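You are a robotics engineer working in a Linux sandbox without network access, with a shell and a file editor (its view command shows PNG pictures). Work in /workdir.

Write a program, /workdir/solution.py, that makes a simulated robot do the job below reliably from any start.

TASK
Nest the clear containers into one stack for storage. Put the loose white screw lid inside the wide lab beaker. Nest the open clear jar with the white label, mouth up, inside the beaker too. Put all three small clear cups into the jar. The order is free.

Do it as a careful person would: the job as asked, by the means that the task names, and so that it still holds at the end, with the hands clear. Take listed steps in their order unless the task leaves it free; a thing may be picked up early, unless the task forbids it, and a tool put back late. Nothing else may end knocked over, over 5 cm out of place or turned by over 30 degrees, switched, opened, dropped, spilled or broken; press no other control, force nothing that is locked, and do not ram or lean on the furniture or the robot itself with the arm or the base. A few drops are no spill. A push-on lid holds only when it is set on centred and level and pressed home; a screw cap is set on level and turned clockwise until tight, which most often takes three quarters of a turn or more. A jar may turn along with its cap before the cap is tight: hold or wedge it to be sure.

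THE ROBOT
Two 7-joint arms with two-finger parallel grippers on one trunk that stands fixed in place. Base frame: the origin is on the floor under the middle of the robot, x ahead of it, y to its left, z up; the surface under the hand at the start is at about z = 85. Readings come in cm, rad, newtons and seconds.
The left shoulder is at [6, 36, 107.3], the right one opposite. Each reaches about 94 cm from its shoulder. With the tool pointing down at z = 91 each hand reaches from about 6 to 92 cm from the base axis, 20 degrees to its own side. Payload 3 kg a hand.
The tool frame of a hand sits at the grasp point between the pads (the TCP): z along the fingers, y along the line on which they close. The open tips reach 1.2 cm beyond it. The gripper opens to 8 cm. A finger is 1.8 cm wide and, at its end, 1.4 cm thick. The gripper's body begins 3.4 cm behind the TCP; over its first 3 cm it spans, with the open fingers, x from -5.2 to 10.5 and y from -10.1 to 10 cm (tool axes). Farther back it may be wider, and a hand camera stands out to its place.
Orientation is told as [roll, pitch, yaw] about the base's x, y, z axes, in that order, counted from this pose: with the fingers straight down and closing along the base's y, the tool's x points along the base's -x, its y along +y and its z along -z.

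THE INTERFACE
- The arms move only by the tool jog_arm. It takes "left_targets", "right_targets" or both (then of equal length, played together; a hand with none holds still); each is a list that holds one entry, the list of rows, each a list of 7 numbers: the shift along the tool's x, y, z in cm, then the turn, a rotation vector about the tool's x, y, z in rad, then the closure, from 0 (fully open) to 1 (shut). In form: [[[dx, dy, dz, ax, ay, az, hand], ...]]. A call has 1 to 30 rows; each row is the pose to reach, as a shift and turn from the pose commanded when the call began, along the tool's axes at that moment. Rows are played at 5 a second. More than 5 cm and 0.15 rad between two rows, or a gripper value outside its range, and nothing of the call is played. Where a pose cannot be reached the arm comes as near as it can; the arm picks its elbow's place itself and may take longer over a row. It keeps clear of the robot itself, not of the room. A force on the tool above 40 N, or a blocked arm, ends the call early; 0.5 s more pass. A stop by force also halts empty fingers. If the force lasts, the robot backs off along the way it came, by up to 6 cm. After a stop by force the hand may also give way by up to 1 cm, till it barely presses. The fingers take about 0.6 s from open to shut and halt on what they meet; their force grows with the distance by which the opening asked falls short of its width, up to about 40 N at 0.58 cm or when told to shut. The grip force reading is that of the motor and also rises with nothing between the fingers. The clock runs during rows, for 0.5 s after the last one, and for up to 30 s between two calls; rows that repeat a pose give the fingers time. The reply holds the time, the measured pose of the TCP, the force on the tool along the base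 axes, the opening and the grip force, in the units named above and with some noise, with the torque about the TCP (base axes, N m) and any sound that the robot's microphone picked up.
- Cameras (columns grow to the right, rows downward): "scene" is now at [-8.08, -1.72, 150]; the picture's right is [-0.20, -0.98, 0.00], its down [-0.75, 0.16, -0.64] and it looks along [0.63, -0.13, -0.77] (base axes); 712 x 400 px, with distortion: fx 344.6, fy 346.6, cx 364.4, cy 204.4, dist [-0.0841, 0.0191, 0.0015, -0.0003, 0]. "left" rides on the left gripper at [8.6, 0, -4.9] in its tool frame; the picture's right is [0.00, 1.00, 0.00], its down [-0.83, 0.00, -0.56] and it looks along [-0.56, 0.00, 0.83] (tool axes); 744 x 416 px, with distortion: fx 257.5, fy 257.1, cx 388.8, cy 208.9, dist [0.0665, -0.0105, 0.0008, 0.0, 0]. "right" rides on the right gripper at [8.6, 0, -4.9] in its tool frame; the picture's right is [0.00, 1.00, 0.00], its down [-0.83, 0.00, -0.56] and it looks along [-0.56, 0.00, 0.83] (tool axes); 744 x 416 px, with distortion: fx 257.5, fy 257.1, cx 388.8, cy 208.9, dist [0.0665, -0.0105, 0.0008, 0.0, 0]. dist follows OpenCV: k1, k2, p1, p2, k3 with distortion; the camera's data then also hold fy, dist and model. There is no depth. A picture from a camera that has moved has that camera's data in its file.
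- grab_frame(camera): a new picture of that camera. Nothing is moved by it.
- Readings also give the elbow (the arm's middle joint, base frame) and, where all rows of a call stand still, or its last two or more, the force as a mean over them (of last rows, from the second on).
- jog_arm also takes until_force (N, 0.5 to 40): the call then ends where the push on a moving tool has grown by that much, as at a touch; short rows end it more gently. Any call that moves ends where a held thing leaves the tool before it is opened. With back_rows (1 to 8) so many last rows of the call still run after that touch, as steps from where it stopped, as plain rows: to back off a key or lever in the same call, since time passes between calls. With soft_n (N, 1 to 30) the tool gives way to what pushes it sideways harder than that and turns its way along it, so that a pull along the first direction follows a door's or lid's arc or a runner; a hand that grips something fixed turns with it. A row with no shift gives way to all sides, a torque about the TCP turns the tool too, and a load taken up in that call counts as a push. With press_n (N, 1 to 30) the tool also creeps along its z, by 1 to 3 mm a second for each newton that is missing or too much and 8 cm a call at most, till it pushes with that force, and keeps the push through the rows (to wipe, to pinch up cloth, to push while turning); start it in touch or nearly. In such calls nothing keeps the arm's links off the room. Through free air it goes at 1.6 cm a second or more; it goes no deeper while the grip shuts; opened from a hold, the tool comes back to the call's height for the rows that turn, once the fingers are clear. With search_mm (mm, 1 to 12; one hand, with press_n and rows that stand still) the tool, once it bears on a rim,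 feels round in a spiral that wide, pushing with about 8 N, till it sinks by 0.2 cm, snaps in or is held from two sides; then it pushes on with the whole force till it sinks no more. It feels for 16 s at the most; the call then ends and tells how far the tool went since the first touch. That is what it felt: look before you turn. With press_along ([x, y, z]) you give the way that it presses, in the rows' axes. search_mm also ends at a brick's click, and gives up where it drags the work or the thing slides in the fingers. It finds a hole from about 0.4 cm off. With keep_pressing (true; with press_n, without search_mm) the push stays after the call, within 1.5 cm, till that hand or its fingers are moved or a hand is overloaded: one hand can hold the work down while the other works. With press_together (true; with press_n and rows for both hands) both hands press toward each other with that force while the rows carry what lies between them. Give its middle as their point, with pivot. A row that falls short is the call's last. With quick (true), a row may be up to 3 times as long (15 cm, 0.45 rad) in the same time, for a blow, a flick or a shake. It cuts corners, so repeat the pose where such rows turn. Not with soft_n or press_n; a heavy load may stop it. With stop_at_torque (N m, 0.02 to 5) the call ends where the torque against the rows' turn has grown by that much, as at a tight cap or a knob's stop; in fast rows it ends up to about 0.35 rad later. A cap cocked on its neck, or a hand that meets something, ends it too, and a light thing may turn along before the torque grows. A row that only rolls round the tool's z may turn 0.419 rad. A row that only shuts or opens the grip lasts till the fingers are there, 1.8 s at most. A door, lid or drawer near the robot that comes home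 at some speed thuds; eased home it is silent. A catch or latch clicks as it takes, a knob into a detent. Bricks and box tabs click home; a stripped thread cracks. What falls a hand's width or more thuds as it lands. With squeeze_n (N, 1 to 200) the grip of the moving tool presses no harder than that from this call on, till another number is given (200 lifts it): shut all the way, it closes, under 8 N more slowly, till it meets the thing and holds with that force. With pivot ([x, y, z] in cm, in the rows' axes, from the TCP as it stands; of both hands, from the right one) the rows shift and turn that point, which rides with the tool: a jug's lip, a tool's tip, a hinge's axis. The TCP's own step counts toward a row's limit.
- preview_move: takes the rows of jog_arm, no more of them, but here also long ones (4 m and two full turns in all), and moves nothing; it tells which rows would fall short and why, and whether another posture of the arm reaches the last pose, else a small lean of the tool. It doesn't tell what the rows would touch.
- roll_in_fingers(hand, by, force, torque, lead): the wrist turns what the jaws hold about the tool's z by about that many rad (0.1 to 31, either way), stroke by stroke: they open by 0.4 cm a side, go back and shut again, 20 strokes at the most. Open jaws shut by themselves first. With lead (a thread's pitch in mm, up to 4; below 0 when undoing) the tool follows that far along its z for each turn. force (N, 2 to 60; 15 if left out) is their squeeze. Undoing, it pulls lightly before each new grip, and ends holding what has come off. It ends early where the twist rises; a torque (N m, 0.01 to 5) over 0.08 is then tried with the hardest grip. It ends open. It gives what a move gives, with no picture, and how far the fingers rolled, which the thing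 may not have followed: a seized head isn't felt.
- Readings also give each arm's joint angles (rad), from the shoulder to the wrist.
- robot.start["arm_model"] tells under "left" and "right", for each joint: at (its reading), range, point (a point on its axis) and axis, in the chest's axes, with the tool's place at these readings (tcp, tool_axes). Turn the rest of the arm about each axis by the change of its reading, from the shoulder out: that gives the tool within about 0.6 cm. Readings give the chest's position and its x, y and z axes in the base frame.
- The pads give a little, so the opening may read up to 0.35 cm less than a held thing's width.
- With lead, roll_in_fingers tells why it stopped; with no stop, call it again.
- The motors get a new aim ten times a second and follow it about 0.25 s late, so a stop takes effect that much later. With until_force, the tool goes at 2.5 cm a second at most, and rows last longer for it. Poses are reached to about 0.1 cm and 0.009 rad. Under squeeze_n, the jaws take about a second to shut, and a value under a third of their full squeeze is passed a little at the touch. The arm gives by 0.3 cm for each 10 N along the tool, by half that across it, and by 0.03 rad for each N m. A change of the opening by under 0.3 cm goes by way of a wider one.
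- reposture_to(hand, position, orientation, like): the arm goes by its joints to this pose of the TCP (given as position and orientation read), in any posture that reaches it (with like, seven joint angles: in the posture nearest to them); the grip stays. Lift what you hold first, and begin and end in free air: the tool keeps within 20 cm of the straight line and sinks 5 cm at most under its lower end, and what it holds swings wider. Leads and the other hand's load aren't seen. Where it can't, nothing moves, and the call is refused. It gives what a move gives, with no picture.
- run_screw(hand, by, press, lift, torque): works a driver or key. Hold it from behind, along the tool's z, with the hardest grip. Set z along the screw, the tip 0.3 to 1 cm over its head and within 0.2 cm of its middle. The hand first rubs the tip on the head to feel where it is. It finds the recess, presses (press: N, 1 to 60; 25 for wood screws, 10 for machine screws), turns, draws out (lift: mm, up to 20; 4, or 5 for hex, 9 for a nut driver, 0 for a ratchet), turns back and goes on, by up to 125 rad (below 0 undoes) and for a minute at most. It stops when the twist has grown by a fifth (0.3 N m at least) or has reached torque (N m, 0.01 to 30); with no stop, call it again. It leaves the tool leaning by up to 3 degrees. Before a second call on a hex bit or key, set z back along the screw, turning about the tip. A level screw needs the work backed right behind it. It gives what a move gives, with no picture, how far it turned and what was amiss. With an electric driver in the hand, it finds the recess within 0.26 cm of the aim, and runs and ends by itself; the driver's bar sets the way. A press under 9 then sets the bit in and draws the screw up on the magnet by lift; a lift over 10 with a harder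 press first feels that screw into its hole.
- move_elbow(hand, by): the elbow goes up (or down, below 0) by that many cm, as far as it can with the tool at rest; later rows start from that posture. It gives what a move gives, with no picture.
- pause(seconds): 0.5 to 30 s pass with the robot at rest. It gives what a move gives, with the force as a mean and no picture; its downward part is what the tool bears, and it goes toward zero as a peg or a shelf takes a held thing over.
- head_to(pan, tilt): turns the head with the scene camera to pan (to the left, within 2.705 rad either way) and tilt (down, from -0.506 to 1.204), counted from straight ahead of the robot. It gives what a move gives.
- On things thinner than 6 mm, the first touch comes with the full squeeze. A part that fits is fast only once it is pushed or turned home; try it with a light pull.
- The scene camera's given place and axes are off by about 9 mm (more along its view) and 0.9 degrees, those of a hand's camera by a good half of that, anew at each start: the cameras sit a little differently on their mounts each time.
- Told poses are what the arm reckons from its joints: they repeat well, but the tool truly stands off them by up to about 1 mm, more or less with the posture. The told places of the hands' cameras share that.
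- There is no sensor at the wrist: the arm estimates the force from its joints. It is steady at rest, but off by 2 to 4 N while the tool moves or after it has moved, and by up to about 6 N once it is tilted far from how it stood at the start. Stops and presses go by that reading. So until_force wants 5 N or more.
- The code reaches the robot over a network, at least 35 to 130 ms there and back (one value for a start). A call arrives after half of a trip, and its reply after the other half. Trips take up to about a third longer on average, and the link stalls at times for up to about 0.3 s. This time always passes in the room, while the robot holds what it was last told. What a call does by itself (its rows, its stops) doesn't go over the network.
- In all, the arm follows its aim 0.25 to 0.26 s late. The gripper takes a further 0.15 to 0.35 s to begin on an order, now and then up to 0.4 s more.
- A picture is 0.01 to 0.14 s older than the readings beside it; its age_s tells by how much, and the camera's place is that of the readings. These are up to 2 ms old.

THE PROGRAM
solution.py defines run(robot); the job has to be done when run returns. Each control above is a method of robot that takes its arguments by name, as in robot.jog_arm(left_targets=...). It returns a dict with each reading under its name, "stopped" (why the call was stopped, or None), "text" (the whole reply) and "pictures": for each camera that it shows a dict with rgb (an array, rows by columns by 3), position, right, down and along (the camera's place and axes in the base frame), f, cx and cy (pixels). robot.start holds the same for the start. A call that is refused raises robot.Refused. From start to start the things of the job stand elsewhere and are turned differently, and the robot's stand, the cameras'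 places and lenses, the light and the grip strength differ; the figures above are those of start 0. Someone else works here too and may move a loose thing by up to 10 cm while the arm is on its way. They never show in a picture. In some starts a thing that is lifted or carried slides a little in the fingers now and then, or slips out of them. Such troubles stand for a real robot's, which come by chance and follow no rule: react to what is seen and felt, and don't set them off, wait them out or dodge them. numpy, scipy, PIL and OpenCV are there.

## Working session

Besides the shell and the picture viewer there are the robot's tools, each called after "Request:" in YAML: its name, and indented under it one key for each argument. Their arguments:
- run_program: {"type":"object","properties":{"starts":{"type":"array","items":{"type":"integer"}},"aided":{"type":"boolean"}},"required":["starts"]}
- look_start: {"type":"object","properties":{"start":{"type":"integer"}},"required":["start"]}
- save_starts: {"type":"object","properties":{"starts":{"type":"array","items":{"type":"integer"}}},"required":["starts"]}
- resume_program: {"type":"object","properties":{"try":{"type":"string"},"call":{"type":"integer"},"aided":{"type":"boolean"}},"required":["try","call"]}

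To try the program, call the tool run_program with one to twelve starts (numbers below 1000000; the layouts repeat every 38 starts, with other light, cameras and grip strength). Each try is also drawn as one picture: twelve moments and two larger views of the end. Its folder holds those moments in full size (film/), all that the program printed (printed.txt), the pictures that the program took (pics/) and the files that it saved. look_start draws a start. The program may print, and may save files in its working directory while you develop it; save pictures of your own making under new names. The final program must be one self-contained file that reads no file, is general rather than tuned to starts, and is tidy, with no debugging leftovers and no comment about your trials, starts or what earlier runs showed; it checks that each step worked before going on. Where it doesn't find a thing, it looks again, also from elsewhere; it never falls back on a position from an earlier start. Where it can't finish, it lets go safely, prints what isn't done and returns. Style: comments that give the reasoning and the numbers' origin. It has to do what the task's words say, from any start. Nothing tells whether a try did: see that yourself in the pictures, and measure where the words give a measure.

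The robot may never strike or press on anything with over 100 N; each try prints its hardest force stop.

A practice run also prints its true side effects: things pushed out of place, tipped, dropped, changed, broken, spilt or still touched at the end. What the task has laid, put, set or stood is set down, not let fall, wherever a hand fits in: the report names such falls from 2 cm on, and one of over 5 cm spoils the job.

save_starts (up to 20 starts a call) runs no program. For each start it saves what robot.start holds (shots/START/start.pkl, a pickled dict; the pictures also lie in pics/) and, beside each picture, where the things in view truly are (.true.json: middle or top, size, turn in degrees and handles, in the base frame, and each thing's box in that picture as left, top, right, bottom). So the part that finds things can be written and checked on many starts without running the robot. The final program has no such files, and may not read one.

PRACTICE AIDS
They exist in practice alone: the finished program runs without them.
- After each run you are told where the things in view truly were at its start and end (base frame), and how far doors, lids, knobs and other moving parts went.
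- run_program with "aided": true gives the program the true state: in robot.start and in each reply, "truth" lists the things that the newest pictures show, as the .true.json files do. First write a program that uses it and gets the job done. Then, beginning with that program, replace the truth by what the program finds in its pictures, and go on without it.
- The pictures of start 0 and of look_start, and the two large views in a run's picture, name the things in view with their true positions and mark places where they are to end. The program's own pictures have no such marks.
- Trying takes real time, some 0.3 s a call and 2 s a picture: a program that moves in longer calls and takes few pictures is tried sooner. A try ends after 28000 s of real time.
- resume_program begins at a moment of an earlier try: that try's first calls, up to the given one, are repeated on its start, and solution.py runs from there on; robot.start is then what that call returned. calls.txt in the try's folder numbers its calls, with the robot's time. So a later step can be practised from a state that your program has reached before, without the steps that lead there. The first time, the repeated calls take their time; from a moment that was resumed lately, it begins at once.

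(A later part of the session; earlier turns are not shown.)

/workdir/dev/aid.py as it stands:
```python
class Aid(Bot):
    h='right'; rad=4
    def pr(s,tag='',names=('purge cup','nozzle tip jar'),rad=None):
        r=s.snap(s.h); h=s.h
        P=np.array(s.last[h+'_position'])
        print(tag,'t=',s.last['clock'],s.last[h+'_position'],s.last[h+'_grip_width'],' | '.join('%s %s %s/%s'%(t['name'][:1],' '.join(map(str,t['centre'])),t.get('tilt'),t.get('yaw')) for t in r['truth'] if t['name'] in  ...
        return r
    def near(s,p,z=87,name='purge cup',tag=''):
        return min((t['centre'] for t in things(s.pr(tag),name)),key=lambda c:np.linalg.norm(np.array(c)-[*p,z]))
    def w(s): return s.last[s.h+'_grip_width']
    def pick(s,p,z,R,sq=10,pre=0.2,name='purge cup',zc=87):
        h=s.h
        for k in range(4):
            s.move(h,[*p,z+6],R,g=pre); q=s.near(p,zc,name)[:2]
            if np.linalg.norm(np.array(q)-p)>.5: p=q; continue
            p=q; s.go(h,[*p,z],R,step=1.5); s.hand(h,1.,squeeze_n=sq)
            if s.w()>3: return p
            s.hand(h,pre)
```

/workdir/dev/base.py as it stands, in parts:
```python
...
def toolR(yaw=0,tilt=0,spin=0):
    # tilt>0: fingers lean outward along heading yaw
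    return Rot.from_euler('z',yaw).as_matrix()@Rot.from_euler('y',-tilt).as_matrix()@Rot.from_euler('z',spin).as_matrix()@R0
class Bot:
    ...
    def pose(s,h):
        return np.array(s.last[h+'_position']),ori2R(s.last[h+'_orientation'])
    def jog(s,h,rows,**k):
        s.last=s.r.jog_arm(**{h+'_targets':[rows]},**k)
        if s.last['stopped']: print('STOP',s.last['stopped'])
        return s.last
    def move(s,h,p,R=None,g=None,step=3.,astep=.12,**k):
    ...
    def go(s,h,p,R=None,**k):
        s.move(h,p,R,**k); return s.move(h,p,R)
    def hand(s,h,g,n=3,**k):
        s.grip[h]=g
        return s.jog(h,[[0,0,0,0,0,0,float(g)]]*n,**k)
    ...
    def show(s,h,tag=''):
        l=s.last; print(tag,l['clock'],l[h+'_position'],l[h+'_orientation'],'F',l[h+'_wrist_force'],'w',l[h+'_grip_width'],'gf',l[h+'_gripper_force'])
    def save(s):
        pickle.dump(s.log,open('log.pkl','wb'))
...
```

```bash
cd /workdir && cat runs/004_start0/printed.txt | cut -c1-170 | tail -42; echo; cat runs/005_start0/printed.txt | cut -c1-170 | head -50; cat dev/e3.py
```

```text
      lid [66.1, -8.1, 103.2] 0 [102.4, 103.9]
      lab beaker [64.4, 3.3, 89.7] 0 [85.0, 94.5]
      nozzle tip jar [63.0, 15.6, 89.4] 0 [85.0, 93.8]
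      purge cup [70.9, 13.1, 87.0] 0 [85.0, 89.0]
      purge cup [63.0, 15.6, 94.7] 1 [92.7, 96.8]
      purge cup [63.0, 15.6, 92.0] 1 [90.0, 94.1]
down 96.5 [64.35, 3.24, 95.9] [-0.007, 0.003, 0.0] F [0.0, 0.7, 0.3] w 5.12 gf 11.6
      lid [64.4, 3.2, 94.9] 0 [94.1, 95.6]
      lab beaker [64.4, 3.3, 89.7] 0 [85.0, 94.5]
      nozzle tip jar [63.0, 15.6, 89.4] 0 [85.0, 93.8]
      purge cup [70.9, 13.1, 87.0] 0 [85.0, 89.0]
      purge cup [63.0, 15.6, 94.7] 1 [92.7, 96.8]
      purge cup [63.0, 15.6, 92.0] 1 [90.0, 94.1]
[]
      lid [64.4, 3.2, 86.1] 0 [85.4, 86.9]
      lab beaker [64.4, 3.3, 89.7] 0 [85.0, 94.5]
      nozzle tip jar [63.0, 15.6, 89.4] 0 [85.0, 93.8]
      purge cup [70.9, 13.1, 87.0] 0 [85.0, 89.0]
      purge cup [63.0, 15.6, 94.7] 1 [92.7, 96.8]
      purge cup [63.0, 15.6, 92.0] 1 [90.0, 94.1]
gripped 108.2 [62.96, 15.61, 94.21] [0.005, 0.0, -0.002] F [0.7, 0.7, -0.9] w 4.58 gf 18.8
lifted 110.5 [63.04, 15.54, 103.97] [-0.004, 0.002, -0.002] F [-0.5, 1.5, -0.6] w 4.58 gf 18.3
      lid [64.4, 3.2, 86.1] 0 [85.4, 86.9]
      lab beaker [64.4, 3.3, 89.7] 0 [85.0, 94.5]
      nozzle tip jar [63.0, 15.4, 99.2] 0 [94.7, 103.6]
      purge cup [70.9, 13.1, 87.0] 0 [85.0, 89.0]
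      purge cup [63.0, 15.5, 104.5] 0 [102.4, 106.5]
      purge cup [63.1, 15.5, 101.8] 0 [99.7, 103.8]
STOP stopped in row 7 (right hand): the force on the tool changed by as much as was asked; the commanded pose now lies on the row's line, as far along as the tool got
down 118.2 [64.48, 3.31, 96.1] [0.0, -0.002, 0.0] F [-0.1, 1.4, 1.4] w 4.58 gf 18.3
      lid [64.4, 3.2, 86.1] 0 [85.4, 86.9]
      lab beaker [64.4, 3.3, 89.7] 0 [85.0, 94.5]
      nozzle tip jar [64.5, 3.3, 91.3] 0 [86.9, 95.7]
      purge cup [70.9, 13.1, 87.0] 0 [85.0, 89.0]
      purge cup [64.5, 3.3, 96.6] 0 [94.6, 98.6]
      purge cup [64.5, 3.3, 93.9] 0 [91.9, 95.9]
      lid [64.4, 3.2, 86.1] 0 [85.4, 86.9]
      lab beaker [64.4, 3.3, 89.7] 0 [85.0, 94.5]
      nozzle tip jar [64.4, 3.2, 91.3] 0 [86.9, 95.7]
      purge cup [70.9, 13.1, 87.0] 0 [85.0, 89.0]
      purge cup [64.4, 3.2, 96.6] 1 [94.6, 98.7]
      purge cup [64.4, 3.2, 93.9] 1 [91.9, 95.9]

gripped 11.4 [72.53, -24.1, 89.58] [0.0, 0.003, 0.0] F [-0.6, 0.3, 2.0] w 3.76 gf 5.5
lifted 14.2 [72.45, -24.1, 104.01] [-0.002, -0.002, 0.0] F [-0.8, 0.4, 0.4] w 3.76 gf 5.5
down 22.2 [62.98, 15.57, 95.12] [0.003, -0.003, 0.007] F [-0.1, 0.2, 0.2] w 3.76 gf 5.1
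clock: 24.2
left_position: [55.0, 40.04, 122.01]
left_orientation: [0.0, 0.0, 0.002]
left_wrist_force: [-0.3, 2.0, -0.6]
left_mean force: [-0.46, 1.77, -0.53]
left_moment: [-0.2, -0.15, -0.11]
left_gr
      nozzle tip jar [63.0, 15.6, 89.4] 0 -175.0 [85.0, 93.8]
      purge cup [70.9, 13.1, 87.0] 0 -77.0 [85.0, 89.0]
      purge cup [63.0, 15.6, 92.0] 1 105.0 [89.9, 94.0]
      purge cup [72.9, -13.2, 87.0] 0 37.0 [85.0, 89.0]
push 95.6 30.5 [62.97, 15.61, 95.62] [0.0, -0.003, -0.005] F [0.0, 0.8, -0.2] w 0.0 gf 29.1
push 95.4 32.3 [62.97, 15.62, 95.41] [0.0, -0.003, -0.005] F [-0.7, 0.0, -0.4] w 0.0 gf 28.8
push 95.2 34.1 [62.99, 15.61, 95.2] [-0.009, -0.002, 0.003] F [-1.2, 0.2, -0.5] w 0.0 gf 28.5
push 95.0 36.0 [63.02, 15.61, 95.01] [0.002, 0.004, 0.004] F [-0.4, -0.7, 0.8] w 0.0 gf 28.8
push 94.8 37.8 [63.02, 15.59, 94.85] [0.002, -0.002, -0.004] F [-0.8, 0.6, 1.8] w 0.0 gf 28.4
push 94.6 39.7 [63.01, 15.64, 94.7] [0.002, -0.004, -0.004] F [-1.0, 0.3, 4.0] w 0.0 gf 28.0
push 94.4 41.5 [63.04, 15.59, 94.55] [0.0, 0.001, 0.007] F [-0.8, -0.1, 5.0] w 0.0 gf 28.9
push 94.2 43.3 [62.99, 15.61, 94.2] [0.004, 0.0, -0.002] F [-1.6, -0.2, 5.4] w 0.0 gf 29.5
push 94.0 45.3 [62.99, 15.59, 93.8] [-0.005, 0.0, -0.002] F [-1.1, 2.0, 2.9] w 0.0 gf 29.0
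push 93.8 47.1 [62.99, 15.58, 93.78] [-0.005, 0.0, -0.002] F [-1.3, 1.9, 2.0] w 0.0 gf 28.1
push 93.6 49.0 [62.99, 15.6, 93.63] [0.005, -0.002, 0.007] F [-0.6, 0.7, 3.5] w 0.0 gf 28.7
push 93.4 50.8 [63.02, 15.61, 93.39] [0.0, 0.007, -0.002] F [-1.3, 0.9, 4.8] w 0.0 gf 28.2
push 93.2 52.6 [62.98, 15.61, 93.28] [0.0, -0.002, -0.002] F [-0.3, 0.2, 4.1] w 0.0 gf 28.7
push 93.0 55.2 [63.01, 15.58, 92.83] [-0.002, -0.002, -0.002] F [-0.7, 0.3, 0.1] w 0.0 gf 28.5
push 92.8 57.8 [62.99, 15.59, 92.74] [-0.002, -0.002, -0.002] F [-0.6, 0.1, 0.1] w 0.0 gf 28.8
push 92.6 59.7 [63.02, 15.57, 92.64] [0.0, 0.007, 0.007] F [-0.2, -0.7, -0.2] w 0.0 gf 28.2
      nozzle tip jar [63.1, 15.6, 89.4] 0 -175.0 [85.0, 93.8]
      purge cup [70.9, 13.1, 87.0] 0 -77.0 [85.0, 89.0]
      purge cup [62.9, 15.6, 90.0] 6 105.0 [87.7, 92.2]
      purge cup [72.9, -13.2, 87.0] 0 37.0 [85.0, 89.0]
      nozzle tip jar [63.0, 15.6, 100.3] 1 -175.0 [95.9, 104.7]
      purge cup [70.9, 13.1, 87.0] 0 -77.0 [85.0, 89.0]
      purge cup [62.8, 15.6, 101.3] 6 105.0 [99.0, 103.5]
      purge cup [72.9, -13.2, 87.0] 0 37.0 [85.0, 89.0]
STOP stopped in row 1 (right hand): the force on the tool passed its limit at 58 N (the readings are from after the stop); the commanded pose is now the measured one
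STOP stopped in row 4 (right hand): the force on the tool passed its limit at 56 N (the readings are from after the stop); the commanded pose is now the measured one
STOP stopped in row 3 (right hand): the force on the tool passed its limit at 45 N (the readings are from after the stop); the commanded pose is now the measured one
gripped 71.1 [73.7, -12.94, 96.55] [0.014, -0.035, 0.004] F [-1.1, 0.2, 5.3] w 0.0 gf 0.0
STOP stopped in row 5 (right hand): the force on the tool passed its limit at 49 N (the readings are from after the stop); the commanded pose is now the measured one
lifted 74.1 [72.82, -13.23, 103.9] [-0.002, 0.004, 0.004] F [-1.0, -0.1, -1.9] w 0.0 gf 0.0
down 81.6 [63.04, 15.63, 95.22] [0.002, 0.002, -0.003] F [-1.3, -0.8, -0.2] w 0.0 gf 0.1
clock: 88.0
left_position: [54.97, 40.01, 122.03]
left_orientation: [0.0, 0.0, 0.002]
left_wrist_force: [1.1, 1.1, 1.0]
left_mean force: [0.72, 1.01, -0.12]
def pr(b,h='right'):
    r=b.snap(h)
    for t in r['truth']:
        if t['name'] in('nozzle tip jar','purge cup') and t['centre'][0]<88: print('     ',t['name'],t['centre'],t.get('tilt'),t.get('yaw'),t.get('foot_top_z'))
def run(robot):
    b=Bot(robot); h='right'
    b.move('left',[55,40,122],toolR())
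    R=toolR()
    def pick(p,z,R,sq=8,pre=0.):
        b.move(h,[*p,104],R,g=pre); b.go(h,[*p,z+5],R); b.go(h,[*p,z],R,step=1.5)
        b.hand(h,1.,squeeze_n=sq); b.show(h,'gripped')
        b.move(h,[*p,z+3],R,step=1); b.move(h,[*p,104],R); b.show(h,'lifted')
    def place(p,z,R,g):
        b.go(h,[*p,104],R); b.go(h,[*p,z+3],R); b.move(h,[*p,z],R,step=.5,until_force=6); b.show(h,'down')
        r=b.hand(h,g,n=5); print(r['text'][:200]); b.move(h,[*p,100],R); pr(b)
    J=[63,15.6]
    for c in ([72.5,-24.1],[72.9,-13.2]):
        pick(c,89.6,R,pre=.2); place(J,95.2,R,.35)
        b.hand(h,1.,squeeze_n=200)
        b.go(h,[*J,96],R)
        for z in np.arange(95.6,92.5,-.2):
            r=b.move(h,[*J,z],R,until_force=15); r=b.last=robot.pause(seconds=.5); b.show(h,'push %.1f'%z)
            if r[h+'_wrist_force'][2]>12: break
        pr(b)
        b.move(h,[*J,104],R); pr(b)
    b.save()
```

```bash
cd /workdir && ls runs/013_start0/pics | head -40; cat > dev/e12.py <<'EOF'
def run(robot):
    b=Aid(robot); h='right'; R=toolR()
    b.move('left',[50,40,122],toolR())
    b.move(h,[68,-20,105],R)
    a=[72.5,-24.1]
    for k in range(4):
        a=b.pick(a,89.6,R,sq=8); b.move(h,[*a,102],R)
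        J=[63,15.6]
        b.move(h,[*J,102],R); J=b.near(J,89.4,'nozzle tip jar')[:2]
        b.go(h,[*J,99],R); b.pr()
        if b.w()>3: break
    b.save()
EOF
cat dev/base.py dev/aid.py dev/e12.py > solution.py
```

```text
032_right.json
032_right.png
036_right.json
036_right.png
039_right.json
039_right.png
041_right.json
041_right.png
045_right.json
045_right.png
048_right.json
048_right.png
050_right.json
050_right.png
052_right.json
052_right.png
055_right.json
055_right.png
057_right.json
057_right.png
```

Request:
run_program:
  starts: [0]
  aided: true

```text
start 0: the program ran to its end; ended at 17 s after 13 calls; force stops 0; side effects: cup is still touched; picture: runs/015_start0/film.png
truly, at the start (base frame, cm): lid middle [66.0, -8.0, 85.7], turned -90.0 degrees; lab beaker middle [64.4, 3.3, 89.7], turned 13.0 degrees; nozzle tip jar middle [63.0, 15.6, 89.4], turned -175.0 degrees; purge cup middle [70.9, 13.1, 87.0], turned -77.0 degrees; purge cup middle [72.5, -24.1, 87.0], turned 103.0 degrees; purge cup middle [72.9, -13.2, 87.0], turned 37.0 degrees; lid middle [91.0, -12.0, 97.3], turned -90.0 degrees; sponge middle [81.0, -26.0, 86.6]; nozzle tip middle [79.0, 23.0, 86.5], turned -90.0 degrees; nozzle tip middle [79.0, 19.5, 86.5], turned -90.0 degrees; lab balance tare button middle [89.4, 26.0, 91.1], slid to -0.0 (shut 0.0, open 0.2); alcohol bottle middle [91.0, -12.0, 91.4], turned -90.0 degrees; pre-inked stamp middle [79.5, 47.0, 88.7], turned -85.0 degrees; nozzle tip middle [79.0, 16.0, 86.5], turned -90.0 degrees; lot card middle [72.0, 50.0, 85.0], turned -86.0 degrees; nozzle tip middle [79.0, 12.5, 86.5], turned -90.0 degrees
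truly, at the end (base frame, cm): lid middle [66.0, -8.0, 85.7], turned -90.0 degrees; lab beaker middle [64.4, 3.3, 89.7], turned 13.0 degrees; nozzle tip jar middle [63.0, 15.6, 89.4], turned -175.0 degrees; purge cup middle [70.9, 13.1, 87.0], turned -77.0 degrees; purge cup middle [63.0, 15.5, 96.4], turned 103.0 degrees; purge cup middle [72.9, -13.2, 87.0], turned 37.0 degrees; nozzle tip middle [79.0, 16.0, 86.5], turned -90.0 degrees; nozzle tip middle [79.0, 12.5, 86.5], turned -90.0 degrees; nozzle tip middle [79.0, 19.5, 86.5], turned -90.0 degrees; nozzle tip middle [79.0, 23.0, 86.5], turned -90.0 degrees; lab balance tare button middle [89.4, 26.0, 91.1], slid to -0.0 (shut 0.0, open 0.2); pre-inked stamp middle [79.5, 47.0, 88.7], turned -85.0 degrees; lot card middle [72.0, 50.0, 85.0], turned -86.0 degrees; lab balance side door middle [101.3, 21.8, 104.2], slid to 0.0 (shut 0.0, open 10.8); lid middle [91.0, -12.0, 97.3], turned -90.0 degrees; printer power switch middle [102.5, 9.5, 97.0], turned to 90.0 degrees (shut 0.0, open 90.0)
truly, parts that move: lab balance tare button slides from 0 (shut) to 2 (open) mm: -0 at the start, -0 to -0 on the way, -0 at the end; degreaser spray bottle trigger turns from 0 (shut) to 20 (open) degrees: -0 at the start, -0 to -0 on the way, -0 at the end; white print button slides from 0 (shut) to 4 (open) mm: -0 at the start, -0 to -0 on the way, -0 at the end; lab balance side door slides from 0 (shut) to 108 (open) mm: 0 at the start, 0 to 0 on the way, 0 at the end; printer power switch turns from 0 (shut) to 90 (open) degrees: 90 at the start, 90 to 90 on the way, 90 at the end
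 t= 4.9 [72.48, -24.11, 95.7] 6.4 p 72.5 -24.1 87.0 0/103.0
 t= 15.4 [63.02, 15.59, 102.22] 3.75 n 63.0 15.6 89.4 0/-175.0 | p 63.1 15.6 99.5 1/103.0
 t= 17.2 [62.92, 15.55, 99.0] 3.75 n 63.0 15.6 89.4 0/-175.0 | p 63.0 15.5 96.4 0/103.0
```

```bash
cd /workdir && cat runs/015_start0/calls.txt | tr '\n' ';' && python3 - <<'EOF'
import pickle,cv2,numpy as np
L=pickle.load(open('runs/015_start0/log.pkl','rb'))
ims=[]
for tag,c,r in L:
    im=r['pictures'][c]['rgb'][...,::-1]
    ims.append(cv2.resize(im[100:416,240:540],None,fx=1.7,fy=1.7,interpolation=cv2.INTER_CUBIC))
cv2.imwrite('v/m.png',np.hstack(ims))
EOF
```

```text
1 1.8 s jog_arm;2 3.5 s jog_arm;3 4.9 s jog_arm;4 5.0 s grab_frame;5 6.5 s jog_arm;6 7.3 s jog_arm;7 10.5 s jog_arm;8 12.1 s jog_arm;9 15.4 s jog_arm;10 15.5 s grab_frame;11 16.5 s jog_arm;12 17.2 s jog_arm;13 17.3 s grab_frame;
```

View /workdir/v/m.png

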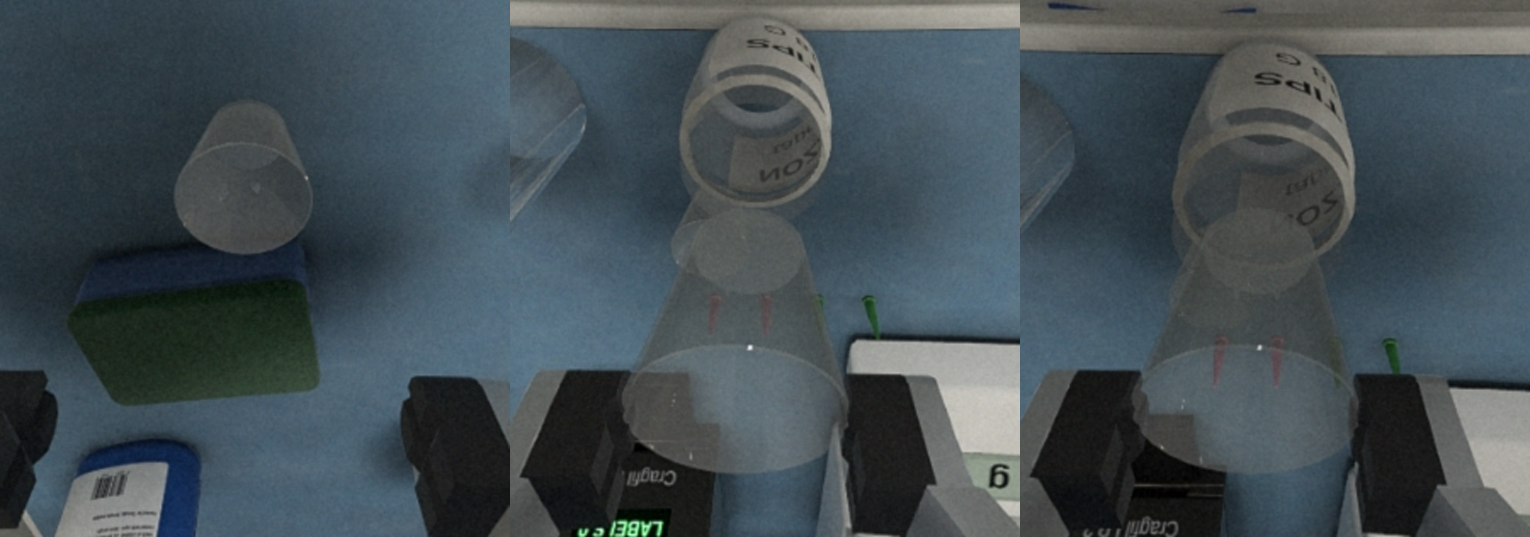

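```bash
cd /workdir && cat > dev/e13.py <<'EOF'
def run(robot):
    b=Aid(robot); h='right'; b.grip[h]=1.
    b.last=robot.pause(seconds=.5)
    J=[63,15.6]; a=-14
    R=toolR(spin=np.radians(a))
    b.go(h,[*J,98.9],R)
    b.move(h,[*J,95.4],R,step=.5)
    b.move(h,[*J,94.8],R,step=.1,until_force=5); b.show(h,'touch'); z0=b.pose(h)[0][2]
    for k in range(10):
        b.go(h,[*J,z0+.05],R); b.pr('low')
        b.hand(h,1-4.4/8); b.pr('released')
        b.hand(h,1.,squeeze_n=6); b.pr('regrip')
        if b.w()<3: break
        b.move(h,[*J,z0+.5],R); b.pr('lifted')
        a-=5; R=toolR(spin=np.radians(a))
        b.move(h,[*J,z0+.5],R)
    b.move(h,[*J,102],R); b.pr('end')
EOF
cat dev/base.py dev/aid.py dev/e13.py > solution.py
```

```text
(no output)
```

Request:
resume_program:
  try: "015_start0"
  call: 13
  aided: true

```text
start 0: the program ran to its end; ended at 33 s after 14 calls; force stops 0; side effects: none; picture: runs/016_start0/film.png
truly, at the start (base frame, cm): lid middle [66.0, -8.0, 85.7], turned -90.0 degrees; lab beaker middle [64.4, 3.3, 89.7], turned 13.0 degrees; nozzle tip jar middle [63.0, 15.6, 89.4], turned -175.0 degrees; purge cup middle [70.9, 13.1, 87.0], turned -77.0 degrees; purge cup middle [72.5, -24.1, 87.0], turned 103.0 degrees; purge cup middle [72.9, -13.2, 87.0], turned 37.0 degrees; lid middle [91.0, -12.0, 97.3], turned -90.0 degrees; sponge middle [81.0, -26.0, 86.6]; nozzle tip middle [79.0, 23.0, 86.5], turned -90.0 degrees; nozzle tip middle [79.0, 19.5, 86.5], turned -90.0 degrees; lab balance tare button middle [89.4, 26.0, 91.1], slid to -0.0 (shut 0.0, open 0.2); alcohol bottle middle [91.0, -12.0, 91.4], turned -90.0 degrees; pre-inked stamp middle [79.5, 47.0, 88.7], turned -85.0 degrees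; nozzle tip middle [79.0, 16.0, 86.5], turned -90.0 degrees; lot card middle [72.0, 50.0, 85.0], turned -86.0 degrees; nozzle tip middle [79.0, 12.5, 86.5], turned -90.0 degrees
truly, at the end (base frame, cm): lid middle [66.0, -8.0, 85.7], turned -90.0 degrees; lab beaker middle [64.4, 3.3, 89.7], turned 13.0 degrees; nozzle tip jar middle [63.3, 13.7, 89.4], turned -161.0 degrees; purge cup middle [70.9, 13.1, 87.0], turned -77.0 degrees; purge cup middle [63.3, 13.8, 91.8], turned 96.0 degrees; purge cup middle [72.9, -13.2, 87.0], turned 37.0 degrees; nozzle tip middle [79.0, 16.0, 86.5], turned -90.0 degrees; nozzle tip middle [79.0, 12.5, 86.5], turned -90.0 degrees; nozzle tip middle [79.0, 19.5, 86.5], turned -90.0 degrees; nozzle tip middle [79.0, 23.0, 86.5], turned -90.0 degrees; lab balance tare button middle [89.4, 26.0, 91.1], slid to -0.0 (shut 0.0, open 0.2); pre-inked stamp middle [79.5, 47.0, 88.7], turned -85.0 degrees; lab balance side door middle [101.3, 21.8, 104.2], slid to 0.0 (shut 0.0, open 10.8); lot card middle [72.0, 50.0, 85.0], turned -86.0 degrees; lid middle [91.0, -12.0, 97.3], turned -90.0 degrees; printer power switch middle [102.5, 9.5, 97.0], turned to 90.0 degrees (shut 0.0, open 90.0)
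truly, parts that move: lab balance tare button slides from 0 (shut) to 2 (open) mm: -0 at the start, -0 to -0 on the way, -0 at the end; degreaser spray bottle trigger turns from 0 (shut) to 20 (open) degrees: -0 at the start, -0 to -0 on the way, -0 at the end; white print button slides from 0 (shut) to 4 (open) mm: -0 at the start, -0 to -0 on the way, -0 at the end; lab balance side door slides from 0 (shut) to 108 (open) mm: 0 at the start, 0 to 0 on the way, 0 at the end; printer power switch turns from 0 (shut) to 90 (open) degrees: 90 at the start, 90 to 90 on the way, 90 at the end
touch 24.1 [63.03, 15.57, 94.98] [0.0, -0.003, -0.246] F [-0.8, -0.1, 1.3] w 3.75 gf 4.6
low t= 25.6 [62.97, 15.69, 94.98] 3.75 n 63.0 15.6 89.4 0/-174.0 | p 63.0 15.7 92.3 1/90.0
released t= 27.1 [62.96, 15.69, 94.98] 4.35 n 63.0 15.6 89.4 0/-174.0 | p 63.0 15.7 91.8 2/82.0
regrip t= 31.3 [62.98, 15.71, 95.05] 0.0 n 63.3 13.7 89.4 0/-161.0 | p 63.3 13.8 91.8 3/96.0
end t= 32.6 [62.97, 15.58, 101.89] 0.0 n 63.3 13.7 89.4 0/-161.0 | p 63.3 13.8 91.8 3/96.0
```

```bash
cd /workdir && cat > dev/e14.py <<'EOF'
def run(robot):
    b=Aid(robot); h='right'; R=toolR(); b.grip[h]=.35
    b.last=robot.pause(seconds=.5)
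    J=[63,15.6]
    b.move(h,[*J,99.5],R); b.hand(h,.35)
    b.go(h,[*J,96.9],R); b.hand(h,1.,squeeze_n=30); b.pr('grip')
    for F,amp in((6,.06),(6,.12),(12,.12),(20,.12),(28,.12)):
        rows=[]
        for i in range(1,25):
            a=i*np.pi/4; m=amp*min(1,i/3,(24-i)/3)
            rows.append([0,0,0,float(m*np.cos(a)),float(m*np.sin(a)),0,1.])
        r=b.jog(h,rows,press_n=F,pivot=[0,0,3.2]); b.pr('F %s amp %s f=%s'%(F,amp,r[h+'_wrist_force']))
        if b.pose(h)[0][2]<95.6: break
    b.move(h,b.pose(h)[0]+[0,0,2],R); b.pr('end')
EOF
cat dev/base.py dev/aid.py dev/e14.py > solution.py
```

```text
(no output)
```

Request:
resume_program:
  try: "013_start0"
  call: 37
  aided: true

```text
start 0: the program ran to its end; ended at 62 s after 13 calls; force stops 0; side effects: cup is still touched; picture: runs/017_start0/film.png
truly, at the start (base frame, cm): lid middle [66.0, -8.0, 85.7], turned -90.0 degrees; lab beaker middle [64.4, 3.3, 89.7], turned 13.0 degrees; nozzle tip jar middle [63.0, 15.6, 89.4], turned -175.0 degrees; purge cup middle [70.9, 13.1, 87.0], turned -77.0 degrees; purge cup middle [72.5, -24.1, 87.0], turned 103.0 degrees; purge cup middle [72.9, -13.2, 87.0], turned 37.0 degrees; lid middle [91.0, -12.0, 97.3], turned -90.0 degrees; sponge middle [81.0, -26.0, 86.6]; nozzle tip middle [79.0, 23.0, 86.5], turned -90.0 degrees; nozzle tip middle [79.0, 19.5, 86.5], turned -90.0 degrees; lab balance tare button middle [89.4, 26.0, 91.1], slid to -0.0 (shut 0.0, open 0.2); alcohol bottle middle [91.0, -12.0, 91.4], turned -90.0 degrees; pre-inked stamp middle [79.5, 47.0, 88.7], turned -85.0 degrees; nozzle tip middle [79.0, 16.0, 86.5], turned -90.0 degrees; lot card middle [72.0, 50.0, 85.0], turned -86.0 degrees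; nozzle tip middle [79.0, 12.5, 86.5], turned -90.0 degrees
truly, at the end (base frame, cm): lid middle [66.0, -8.0, 85.7], turned -90.0 degrees; lab beaker middle [64.4, 3.3, 89.7], turned 13.0 degrees; nozzle tip jar middle [63.0, 15.4, 89.4], turned -177.0 degrees; purge cup middle [70.9, 13.1, 87.0], turned -77.0 degrees; purge cup middle [62.9, 15.6, 94.9], turned 107.0 degrees; purge cup middle [62.9, 15.6, 90.9], turned 34.0 degrees; nozzle tip middle [79.0, 16.0, 86.5], turned -90.0 degrees; nozzle tip middle [79.0, 12.5, 86.5], turned -90.0 degrees; nozzle tip middle [79.0, 19.5, 86.5], turned -90.0 degrees; nozzle tip middle [79.0, 23.0, 86.5], turned -90.0 degrees; lab balance tare button middle [89.4, 26.0, 91.1], slid to -0.0 (shut 0.0, open 0.2); pre-inked stamp middle [79.5, 47.0, 88.7], turned -85.0 degrees; lot card middle [72.0, 50.0, 85.0], turned -86.0 degrees; lab balance side door middle [101.3, 21.8, 104.2], slid to 0.0 (shut 0.0, open 10.8); alcohol bottle middle [91.0, -12.0, 91.4], turned -90.0 degrees; printer power switch middle [102.5, 9.5, 97.0], turned to 90.0 degrees (shut 0.0, open 90.0)
truly, parts that move: lab balance tare button slides from 0 (shut) to 2 (open) mm: -0 at the start, -0 to -0 on the way, -0 at the end; lab balance side door slides from 0 (shut) to 108 (open) mm: 0 at the start, 0 to 0 on the way, 0 at the end; printer power switch turns from 0 (shut) to 90 (open) degrees: 90 at the start, 90 to 90 on the way, 90 at the end
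grip t= 50.1 [63.02, 15.62, 96.79] 3.49 n 63.0 15.6 89.4 0/-175.0 | p 63.0 15.6 94.8 0/102.0 | p 63.0 15.6 92.0 1/36.0
F 6 amp 0.06 f=[0.2, -1.3, 5.9] t= 55.6 [63.0, 15.69, 96.09] 3.46 n 62.9 15.5 89.4 0/-177.0 | p 63.0 15.6 94.1 2/105.0 | p 62.9 15.6 91.8 2/34.0
F 6 amp 0.12 f=[-0.4, 0.5, 4.9] t= 61.0 [63.07, 15.67, 95.2] 3.6 n 63.1 15.4 89.5 4/-178.0 | p 63.0 15.6 93.2 2/107.0 | p 62.9 15.7 91.0 4/34.0
end t= 62.0 [63.04, 15.65, 96.8] 3.45 n 63.0 15.4 89.4 0/-177.0 | p 62.9 15.6 94.9 3/107.0 | p 62.9 15.6 90.9 7/34.0
```

```bash
cd /workdir && cat > dev/e15.py <<'EOF'
def run(robot):
    b=Aid(robot); h='right'; R=toolR(); b.grip[h]=.35
    b.last=robot.pause(seconds=.5)
    J=[63,15.6]; a=[70.9,13.1]
    b.move(h,[*J,103],R); b.move(h,[*a,103],R)
    for k in range(3):
        a=b.pick(a,89.5,R,sq=25); b.move(h,[*a,104],R)
        b.move(h,[*J,104],R); J=b.near(J,89.4,'nozzle tip jar')[:2]
        if b.w()>3: break
    b.go(h,[*J,101.8],R); b.pr('above')
    b.move(h,[*J,100.2],R,step=.3); b.pr('nested')
EOF
cat dev/base.py dev/aid.py dev/e15.py > solution.py
```

```text
(no output)
```

Request:
resume_program:
  try: "013_start0"
  call: 37
  aided: true

```text
start 0: the program crashed; ended at 79 s after 27 calls; force stops 0; side effects: cup is still touched; picture: runs/018_start0/film.png
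truly, at the start (base frame, cm): lid middle [66.0, -8.0, 85.7], turned -90.0 degrees; lab beaker middle [64.4, 3.3, 89.7], turned 13.0 degrees; nozzle tip jar middle [63.0, 15.6, 89.4], turned -175.0 degrees; purge cup middle [70.9, 13.1, 87.0], turned -77.0 degrees; purge cup middle [72.5, -24.1, 87.0], turned 103.0 degrees; purge cup middle [72.9, -13.2, 87.0], turned 37.0 degrees; lid middle [91.0, -12.0, 97.3], turned -90.0 degrees; sponge middle [81.0, -26.0, 86.6]; nozzle tip middle [79.0, 23.0, 86.5], turned -90.0 degrees; nozzle tip middle [79.0, 19.5, 86.5], turned -90.0 degrees; lab balance tare button middle [89.4, 26.0, 91.1], slid to -0.0 (shut 0.0, open 0.2); alcohol bottle middle [91.0, -12.0, 91.4], turned -90.0 degrees; pre-inked stamp middle [79.5, 47.0, 88.7], turned -85.0 degrees; nozzle tip middle [79.0, 16.0, 86.5], turned -90.0 degrees; lot card middle [72.0, 50.0, 85.0], turned -86.0 degrees; nozzle tip middle [79.0, 12.5, 86.5], turned -90.0 degrees
truly, at the end (base frame, cm): lid middle [66.0, -8.0, 85.7], turned -90.0 degrees; lab beaker middle [64.4, 3.3, 89.7], turned 13.0 degrees; nozzle tip jar middle [63.2, 15.8, 89.4], turned -174.0 degrees; purge cup middle [70.9, 13.1, 87.0], turned -77.0 degrees; purge cup middle [63.2, 15.8, 94.7], turned 104.0 degrees; purge cup middle [63.2, 15.8, 92.0], turned 37.0 degrees; nozzle tip middle [79.0, 12.5, 86.5], turned -90.0 degrees; nozzle tip middle [79.0, 16.0, 86.5], turned -90.0 degrees; nozzle tip middle [79.0, 19.5, 86.5], turned -90.0 degrees; nozzle tip middle [79.0, 23.0, 86.5], turned -90.0 degrees; lab balance tare button middle [89.4, 26.0, 91.1], slid to -0.0 (shut 0.0, open 0.2); white print button middle [99.0, 3.5, 96.6], slid to -0.0 (shut 0.0, open 0.4); alcohol bottle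 middle [91.0, -12.0, 91.4], turned -90.0 degrees; label printer middle [101.3, 5.5, 90.5], turned -90.0 degrees; printer power switch middle [102.5, 9.5, 97.0], turned to 90.0 degrees (shut 0.0, open 90.0); lid middle [91.0, -12.0, 97.3], turned -90.0 degrees
truly, parts that move: lab balance tare button slides from 0 (shut) to 2 (open) mm: -0 at the start, -0 to -0 on the way, -0 at the end; lab balance side door slides from 0 (shut) to 108 (open) mm: 0 at the start, 0 to 0 on the way, 0 at the end; printer power switch turns from 0 (shut) to 90 (open) degrees: 90 at the start, 90 to 90 on the way, 90 at the end; white print button slides from 0 (shut) to 4 (open) mm: -0 at the start, -0 to -0 on the way, -0 at the end
 t= 47.7 [67.44, 14.01, 101.27] 6.34 p 70.9 13.1 87.0 0/-77.0
 t= 56.5 [69.95, 13.06, 92.35] 6.45 p 70.9 13.1 87.0 0/-77.0
 t= 64.3 [70.19, 12.82, 91.32] 6.43 p 70.9 13.1 87.0 0/-77.0
 t= 72.0 [70.27, 12.81, 91.58] 6.34 p 70.9 13.1 87.0 0/-77.0
Traceback (most recent call last):
  File "solution.py", line 66, in run
    a=b.pick(a,89.5,R,sq=25); b.move(h,[*a,104],R)
                                       ^^^^^^^^
TypeError: Value after * must be an iterable, not NoneType
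```

```bash
cd /workdir && cat > dev/e15.py <<'EOF'
def run(robot):
    b=Aid(robot); h='right'; R=toolR(); b.grip[h]=.35
    b.last=robot.pause(seconds=.5)
    J=[63,15.6]; a=[70.9,13.1]
    b.move(h,[60,10,110],R); b.move(h,[55,-30,118],R)
    h=b.h='left'
    b.move(h,[*a,108],R)
    for k in range(3):
        a=b.pick(a,89.5,R,sq=25); b.move(h,[*a,104],R)
        b.move(h,[*J,104],R); J=b.near(J,89.4,'nozzle tip jar')[:2]
        if b.w()>3: break
    b.go(h,[*J,101.8],R); b.pr('above')
    b.move(h,[*J,100.2],R,step=.3); b.pr('nested')
EOF
cat dev/base.py dev/aid.py dev/e15.py > solution.py
```

```text
(no output)
```

Request:
resume_program:
  try: "013_start0"
  call: 37
  aided: true

```text
start 0: the program ran to its end; ended at 66 s after 17 calls; force stops 0; side effects: cup is still touched; picture: runs/019_start0/film.png
truly, at the start (base frame, cm): lid middle [66.0, -8.0, 85.7], turned -90.0 degrees; lab beaker middle [64.4, 3.3, 89.7], turned 13.0 degrees; nozzle tip jar middle [63.0, 15.6, 89.4], turned -175.0 degrees; purge cup middle [70.9, 13.1, 87.0], turned -77.0 degrees; purge cup middle [72.5, -24.1, 87.0], turned 103.0 degrees; purge cup middle [72.9, -13.2, 87.0], turned 37.0 degrees; lid middle [91.0, -12.0, 97.3], turned -90.0 degrees; sponge middle [81.0, -26.0, 86.6]; nozzle tip middle [79.0, 23.0, 86.5], turned -90.0 degrees; nozzle tip middle [79.0, 19.5, 86.5], turned -90.0 degrees; lab balance tare button middle [89.4, 26.0, 91.1], slid to -0.0 (shut 0.0, open 0.2); alcohol bottle middle [91.0, -12.0, 91.4], turned -90.0 degrees; pre-inked stamp middle [79.5, 47.0, 88.7], turned -85.0 degrees; nozzle tip middle [79.0, 16.0, 86.5], turned -90.0 degrees; lot card middle [72.0, 50.0, 85.0], turned -86.0 degrees; nozzle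 tip middle [79.0, 12.5, 86.5], turned -90.0 degrees
truly, at the end (base frame, cm): lid middle [66.0, -8.0, 85.7], turned -90.0 degrees; lab beaker middle [64.4, 3.3, 89.7], turned 13.0 degrees; nozzle tip jar middle [63.1, 16.1, 89.4], turned -178.0 degrees; purge cup middle [63.4, 16.4, 97.1], turned -72.0 degrees; purge cup middle [63.2, 16.1, 93.7], turned 105.0 degrees; purge cup middle [62.9, 15.9, 91.3], turned 33.0 degrees; nozzle tip middle [79.0, 16.0, 86.5], turned -90.0 degrees; nozzle tip middle [79.0, 19.5, 86.5], turned -90.0 degrees; nozzle tip middle [79.0, 12.5, 86.5], turned -90.0 degrees; nozzle tip middle [79.0, 23.0, 86.5], turned -90.0 degrees; lab balance tare button middle [89.4, 26.0, 91.1], slid to -0.0 (shut 0.0, open 0.2); pre-inked stamp middle [79.5, 47.0, 88.7], turned -85.0 degrees; lot card middle [72.0, 50.0, 85.0], turned -86.0 degrees; white print button middle [99.0, 3.5, 96.6], slid to -0.0 (shut 0.0, open 0.4); lab balance side door middle [101.3, 21.8, 104.2], slid to 0.0 (shut 0.0, open 10.8); lid middle [91.0, -12.0, 97.3], turned -90.0 degrees
truly, parts that move: lab balance tare button slides from 0 (shut) to 2 (open) mm: -0 at the start, -0 to -0 on the way, -0 at the end; lab balance side door slides from 0 (shut) to 108 (open) mm: 0 at the start, 0 to 0 on the way, 0 at the end; printer power switch turns from 0 (shut) to 90 (open) degrees: 90 at the start, 90 to 90 on the way, 90 at the end; white print button slides from 0 (shut) to 4 (open) mm: -0 at the start, -0 to -0 on the way, -0 at the end
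 t= 54.0 [70.88, 13.05, 95.54] 6.4 p 70.9 13.1 87.0 0/-77.0
 t= 62.0 [62.99, 15.57, 104.02] 3.49 n 63.5 16.4 89.4 0/-177.0 | p 62.9 15.6 101.0 2/-72.0 | p 63.4 16.4 94.3 7/107.0 | p 63.6 16.6 91.9 5/34.0
above t= 63.6 [63.57, 16.46, 101.8] 3.49 n 63.5 16.4 89.4 0/-177.0 | p 63.5 16.4 98.8 2/-73.0 | p 63.4 16.4 94.3 7/107.0 | p 63.6 16.6 91.9 5/34.0
nested t= 65.4 [63.45, 16.41, 100.11] 3.49 n 63.1 16.1 89.4 0/-178.0 | p 63.4 16.4 97.1 2/-72.0 | p 63.2 16.1 93.7 9/105.0 | p 62.9 15.9 91.3 10/33.0
```

```bash
cd /workdir && cat > dev/e16.py <<'EOF'
def run(robot):
    b=Aid(robot); R=toolR()
    b.move('right',[60,-25,117],R)
    h=b.h='left'; a=[70.9,13.1]
    b.move(h,[*a,108],R)
    for k in range(3):
        a=b.pick(a,89.6,R,sq=20); b.move(h,[*a,104],R); b.move(h,[60,38,108],R)
        if b.w()>3: break
    h=b.h='right'
    b.move(h,[68,-20,105],R)
    a=[72.5,-24.1]
    for k in range(4):
        a=b.pick(a,89.6,R,sq=8); b.move(h,[*a,95],R,step=1.5); b.move(h,[72.9,-13.2,95],R)
        if b.w()<3: continue
        p=b.near([72.9,-13.2])[:2]; b.go(h,[*p,94],R)
        if b.w()>3: break
    b.move(h,[*p,92.5],R,step=.5); b.hand(h,.3); b.move(h,[*p,95],R)
    for k in range(3):
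        p=b.pick(p,89.6,R,sq=8); b.move(h,[*p,102],R)
        J=[63,15.6]
        b.move(h,[*J,102],R); J=b.near(J,89.4,'nozzle tip jar')[:2]
        b.go(h,[*J,99],R); b.pr()
        if b.w()>3: break
    print(b.last['left_grip_width'])
EOF
cat dev/base.py dev/aid.py dev/e16.py > solution.py
```

```text
(no output)
```

Request:
run_program:
  starts: [0]
  aided: true

```text
start 0: the program ran to its end; ended at 56 s after 43 calls; force stops 0; side effects: cup is still touched; cup is still touched; picture: runs/020_start0/film.png
truly, at the start (base frame, cm): lid middle [66.0, -8.0, 85.7], turned -90.0 degrees; lab beaker middle [64.4, 3.3, 89.7], turned 13.0 degrees; nozzle tip jar middle [63.0, 15.6, 89.4], turned -175.0 degrees; purge cup middle [70.9, 13.1, 87.0], turned -77.0 degrees; purge cup middle [72.5, -24.1, 87.0], turned 103.0 degrees; purge cup middle [72.9, -13.2, 87.0], turned 37.0 degrees; lid middle [91.0, -12.0, 97.3], turned -90.0 degrees; sponge middle [81.0, -26.0, 86.6]; nozzle tip middle [79.0, 23.0, 86.5], turned -90.0 degrees; nozzle tip middle [79.0, 19.5, 86.5], turned -90.0 degrees; lab balance tare button middle [89.4, 26.0, 91.1], slid to -0.0 (shut 0.0, open 0.2); alcohol bottle middle [91.0, -12.0, 91.4], turned -90.0 degrees; pre-inked stamp middle [79.5, 47.0, 88.7], turned -85.0 degrees; nozzle tip middle [79.0, 16.0, 86.5], turned -90.0 degrees; lot card middle [72.0, 50.0, 85.0], turned -86.0 degrees; nozzle tip middle [79.0, 12.5, 86.5], turned -90.0 degrees
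truly, at the end (base frame, cm): lid middle [66.0, -8.0, 85.7], turned -90.0 degrees; lab beaker middle [64.4, 3.3, 89.7], turned 13.0 degrees; nozzle tip jar middle [63.0, 15.6, 89.4], turned -175.0 degrees; purge cup middle [60.1, 38.0, 105.3], turned -77.0 degrees; purge cup middle [63.0, 15.6, 99.2], turned 106.0 degrees; purge cup middle [63.0, 15.5, 96.5], turned 38.0 degrees; nozzle tip middle [79.0, 16.0, 86.5], turned -90.0 degrees; nozzle tip middle [79.0, 12.5, 86.5], turned -90.0 degrees; nozzle tip middle [79.0, 19.5, 86.5], turned -90.0 degrees; nozzle tip middle [79.0, 23.0, 86.5], turned -90.0 degrees; lot card middle [72.0, 50.0, 85.0], turned -86.0 degrees; lab balance tare button middle [89.4, 26.0, 91.1], slid to -0.0 (shut 0.0, open 0.2); pre-inked stamp middle [79.5, 47.0, 88.7], turned -85.0 degrees; alcohol bottle middle [91.0, -12.0, 91.4], turned -90.0 degrees; label printer middle [101.3, 5.5, 90.5], turned -90.0 degrees; curing box plug middle [95.8, 55.0, 90.2], turned -90.0 degrees
truly, parts that move: lab balance tare button slides from 0 (shut) to 2 (open) mm: -0 at the start, -0 to -0 on the way, -0 at the end; degreaser spray bottle trigger turns from 0 (shut) to 20 (open) degrees: -0 at the start, -0 to -0 on the way, -0 at the end; white print button slides from 0 (shut) to 4 (open) mm: -0 at the start, -0 to -0 on the way, -0 at the end; lab balance side door slides from 0 (shut) to 108 (open) mm: 0 at the start, 0 to 0 on the way, 0 at the end; printer power switch turns from 0 (shut) to 90 (open) degrees: 90 at the start, 90 to 90 on the way, 90 at the end
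 t= 4.9 [70.86, 13.07, 95.69] 6.4 p 70.9 13.1 87.0 0/-77.0
 t= 17.2 [72.48, -24.18, 95.67] 6.4 p 72.5 -24.1 87.0 0/103.0
STOP stopped in row 4 (right hand): the held thing left the tool; the commanded pose is now the measured one
 t= 28.2 [72.48, -24.09, 95.53] 6.38 p 72.6 -24.8 87.0 0/109.0
 t= 29.0 [72.62, -24.82, 95.61] 6.38 p 72.6 -24.8 87.0 0/109.0
 t= 38.0 [72.88, -13.17, 94.99] 3.66 p 72.8 -13.2 92.4 0/108.0 | p 72.9 -13.2 87.0 0/37.0
 t= 44.4 [72.89, -13.2, 95.64] 6.36 p 72.8 -13.2 89.7 0/107.0 | p 72.8 -13.2 87.0 0/38.0
 t= 54.3 [63.08, 15.61, 101.95] 3.75 n 63.0 15.6 89.4 0/-175.0 | p 63.1 15.6 102.1 0/106.0 | p 63.1 15.6 99.4 0/38.0
 t= 56.1 [63.05, 15.61, 99.04] 3.74 n 63.0 15.6 89.4 0/-175.0 | p 63.0 15.6 99.2 0/106.0 | p 63.0 15.5 96.5 0/38.0
3.58
```

```bash
cd /workdir && cat > dev/e17.py <<'EOF'
SPIN=0
def run(robot):
    b=Aid(robot); h='right'; R=toolR(spin=np.radians(SPIN)); b.grip={'left':1.,'right':1.}
    b.last=robot.pause(seconds=.5)
    J=[63,15.6]
    b.go(h,[*J,99],R); b.move(h,[*J,95.3],R,step=.5); b.hand(h,.35); b.pr('released')
    b.move(h,[*J,101],R); b.move(h,[55,-25,115],toolR(),step=4.5)
    h=b.h='left'; R=toolR()
    b.move(h,[*J,104],R); J=b.near(J,89.4,'nozzle tip jar')[:2]
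    b.go(h,[*J,101.8],R); b.pr('above')
    b.move(h,[*J,100.2],R,step=.3); b.pr('nested')
    for k in range(10):
        rows=[]; amp=.1; N=18
        for i in range(1,N+1):
            a=i*np.pi/4; m=amp*min(1,i/2,(N-i)/2)
            rows.append([0,0,0,float(m*np.cos(a)),float(m*np.sin(a)),0,1.])
        z=b.pose(h)[0][2]
        r=b.jog(h,rows,press_n=5,pivot=[0,0,float(max(2,z-93.5))]); b.pr('f=%s'%(r[h+'_wrist_force'],))
        if b.pose(h)[0][2]<95.4: break
    b.hand(h,.35); b.move(h,b.pose(h)[0]+[0,0,4],R); b.pr('end')
EOF
cat dev/base.py dev/aid.py dev/e17.py > solution.py
```

```text
(no output)
```

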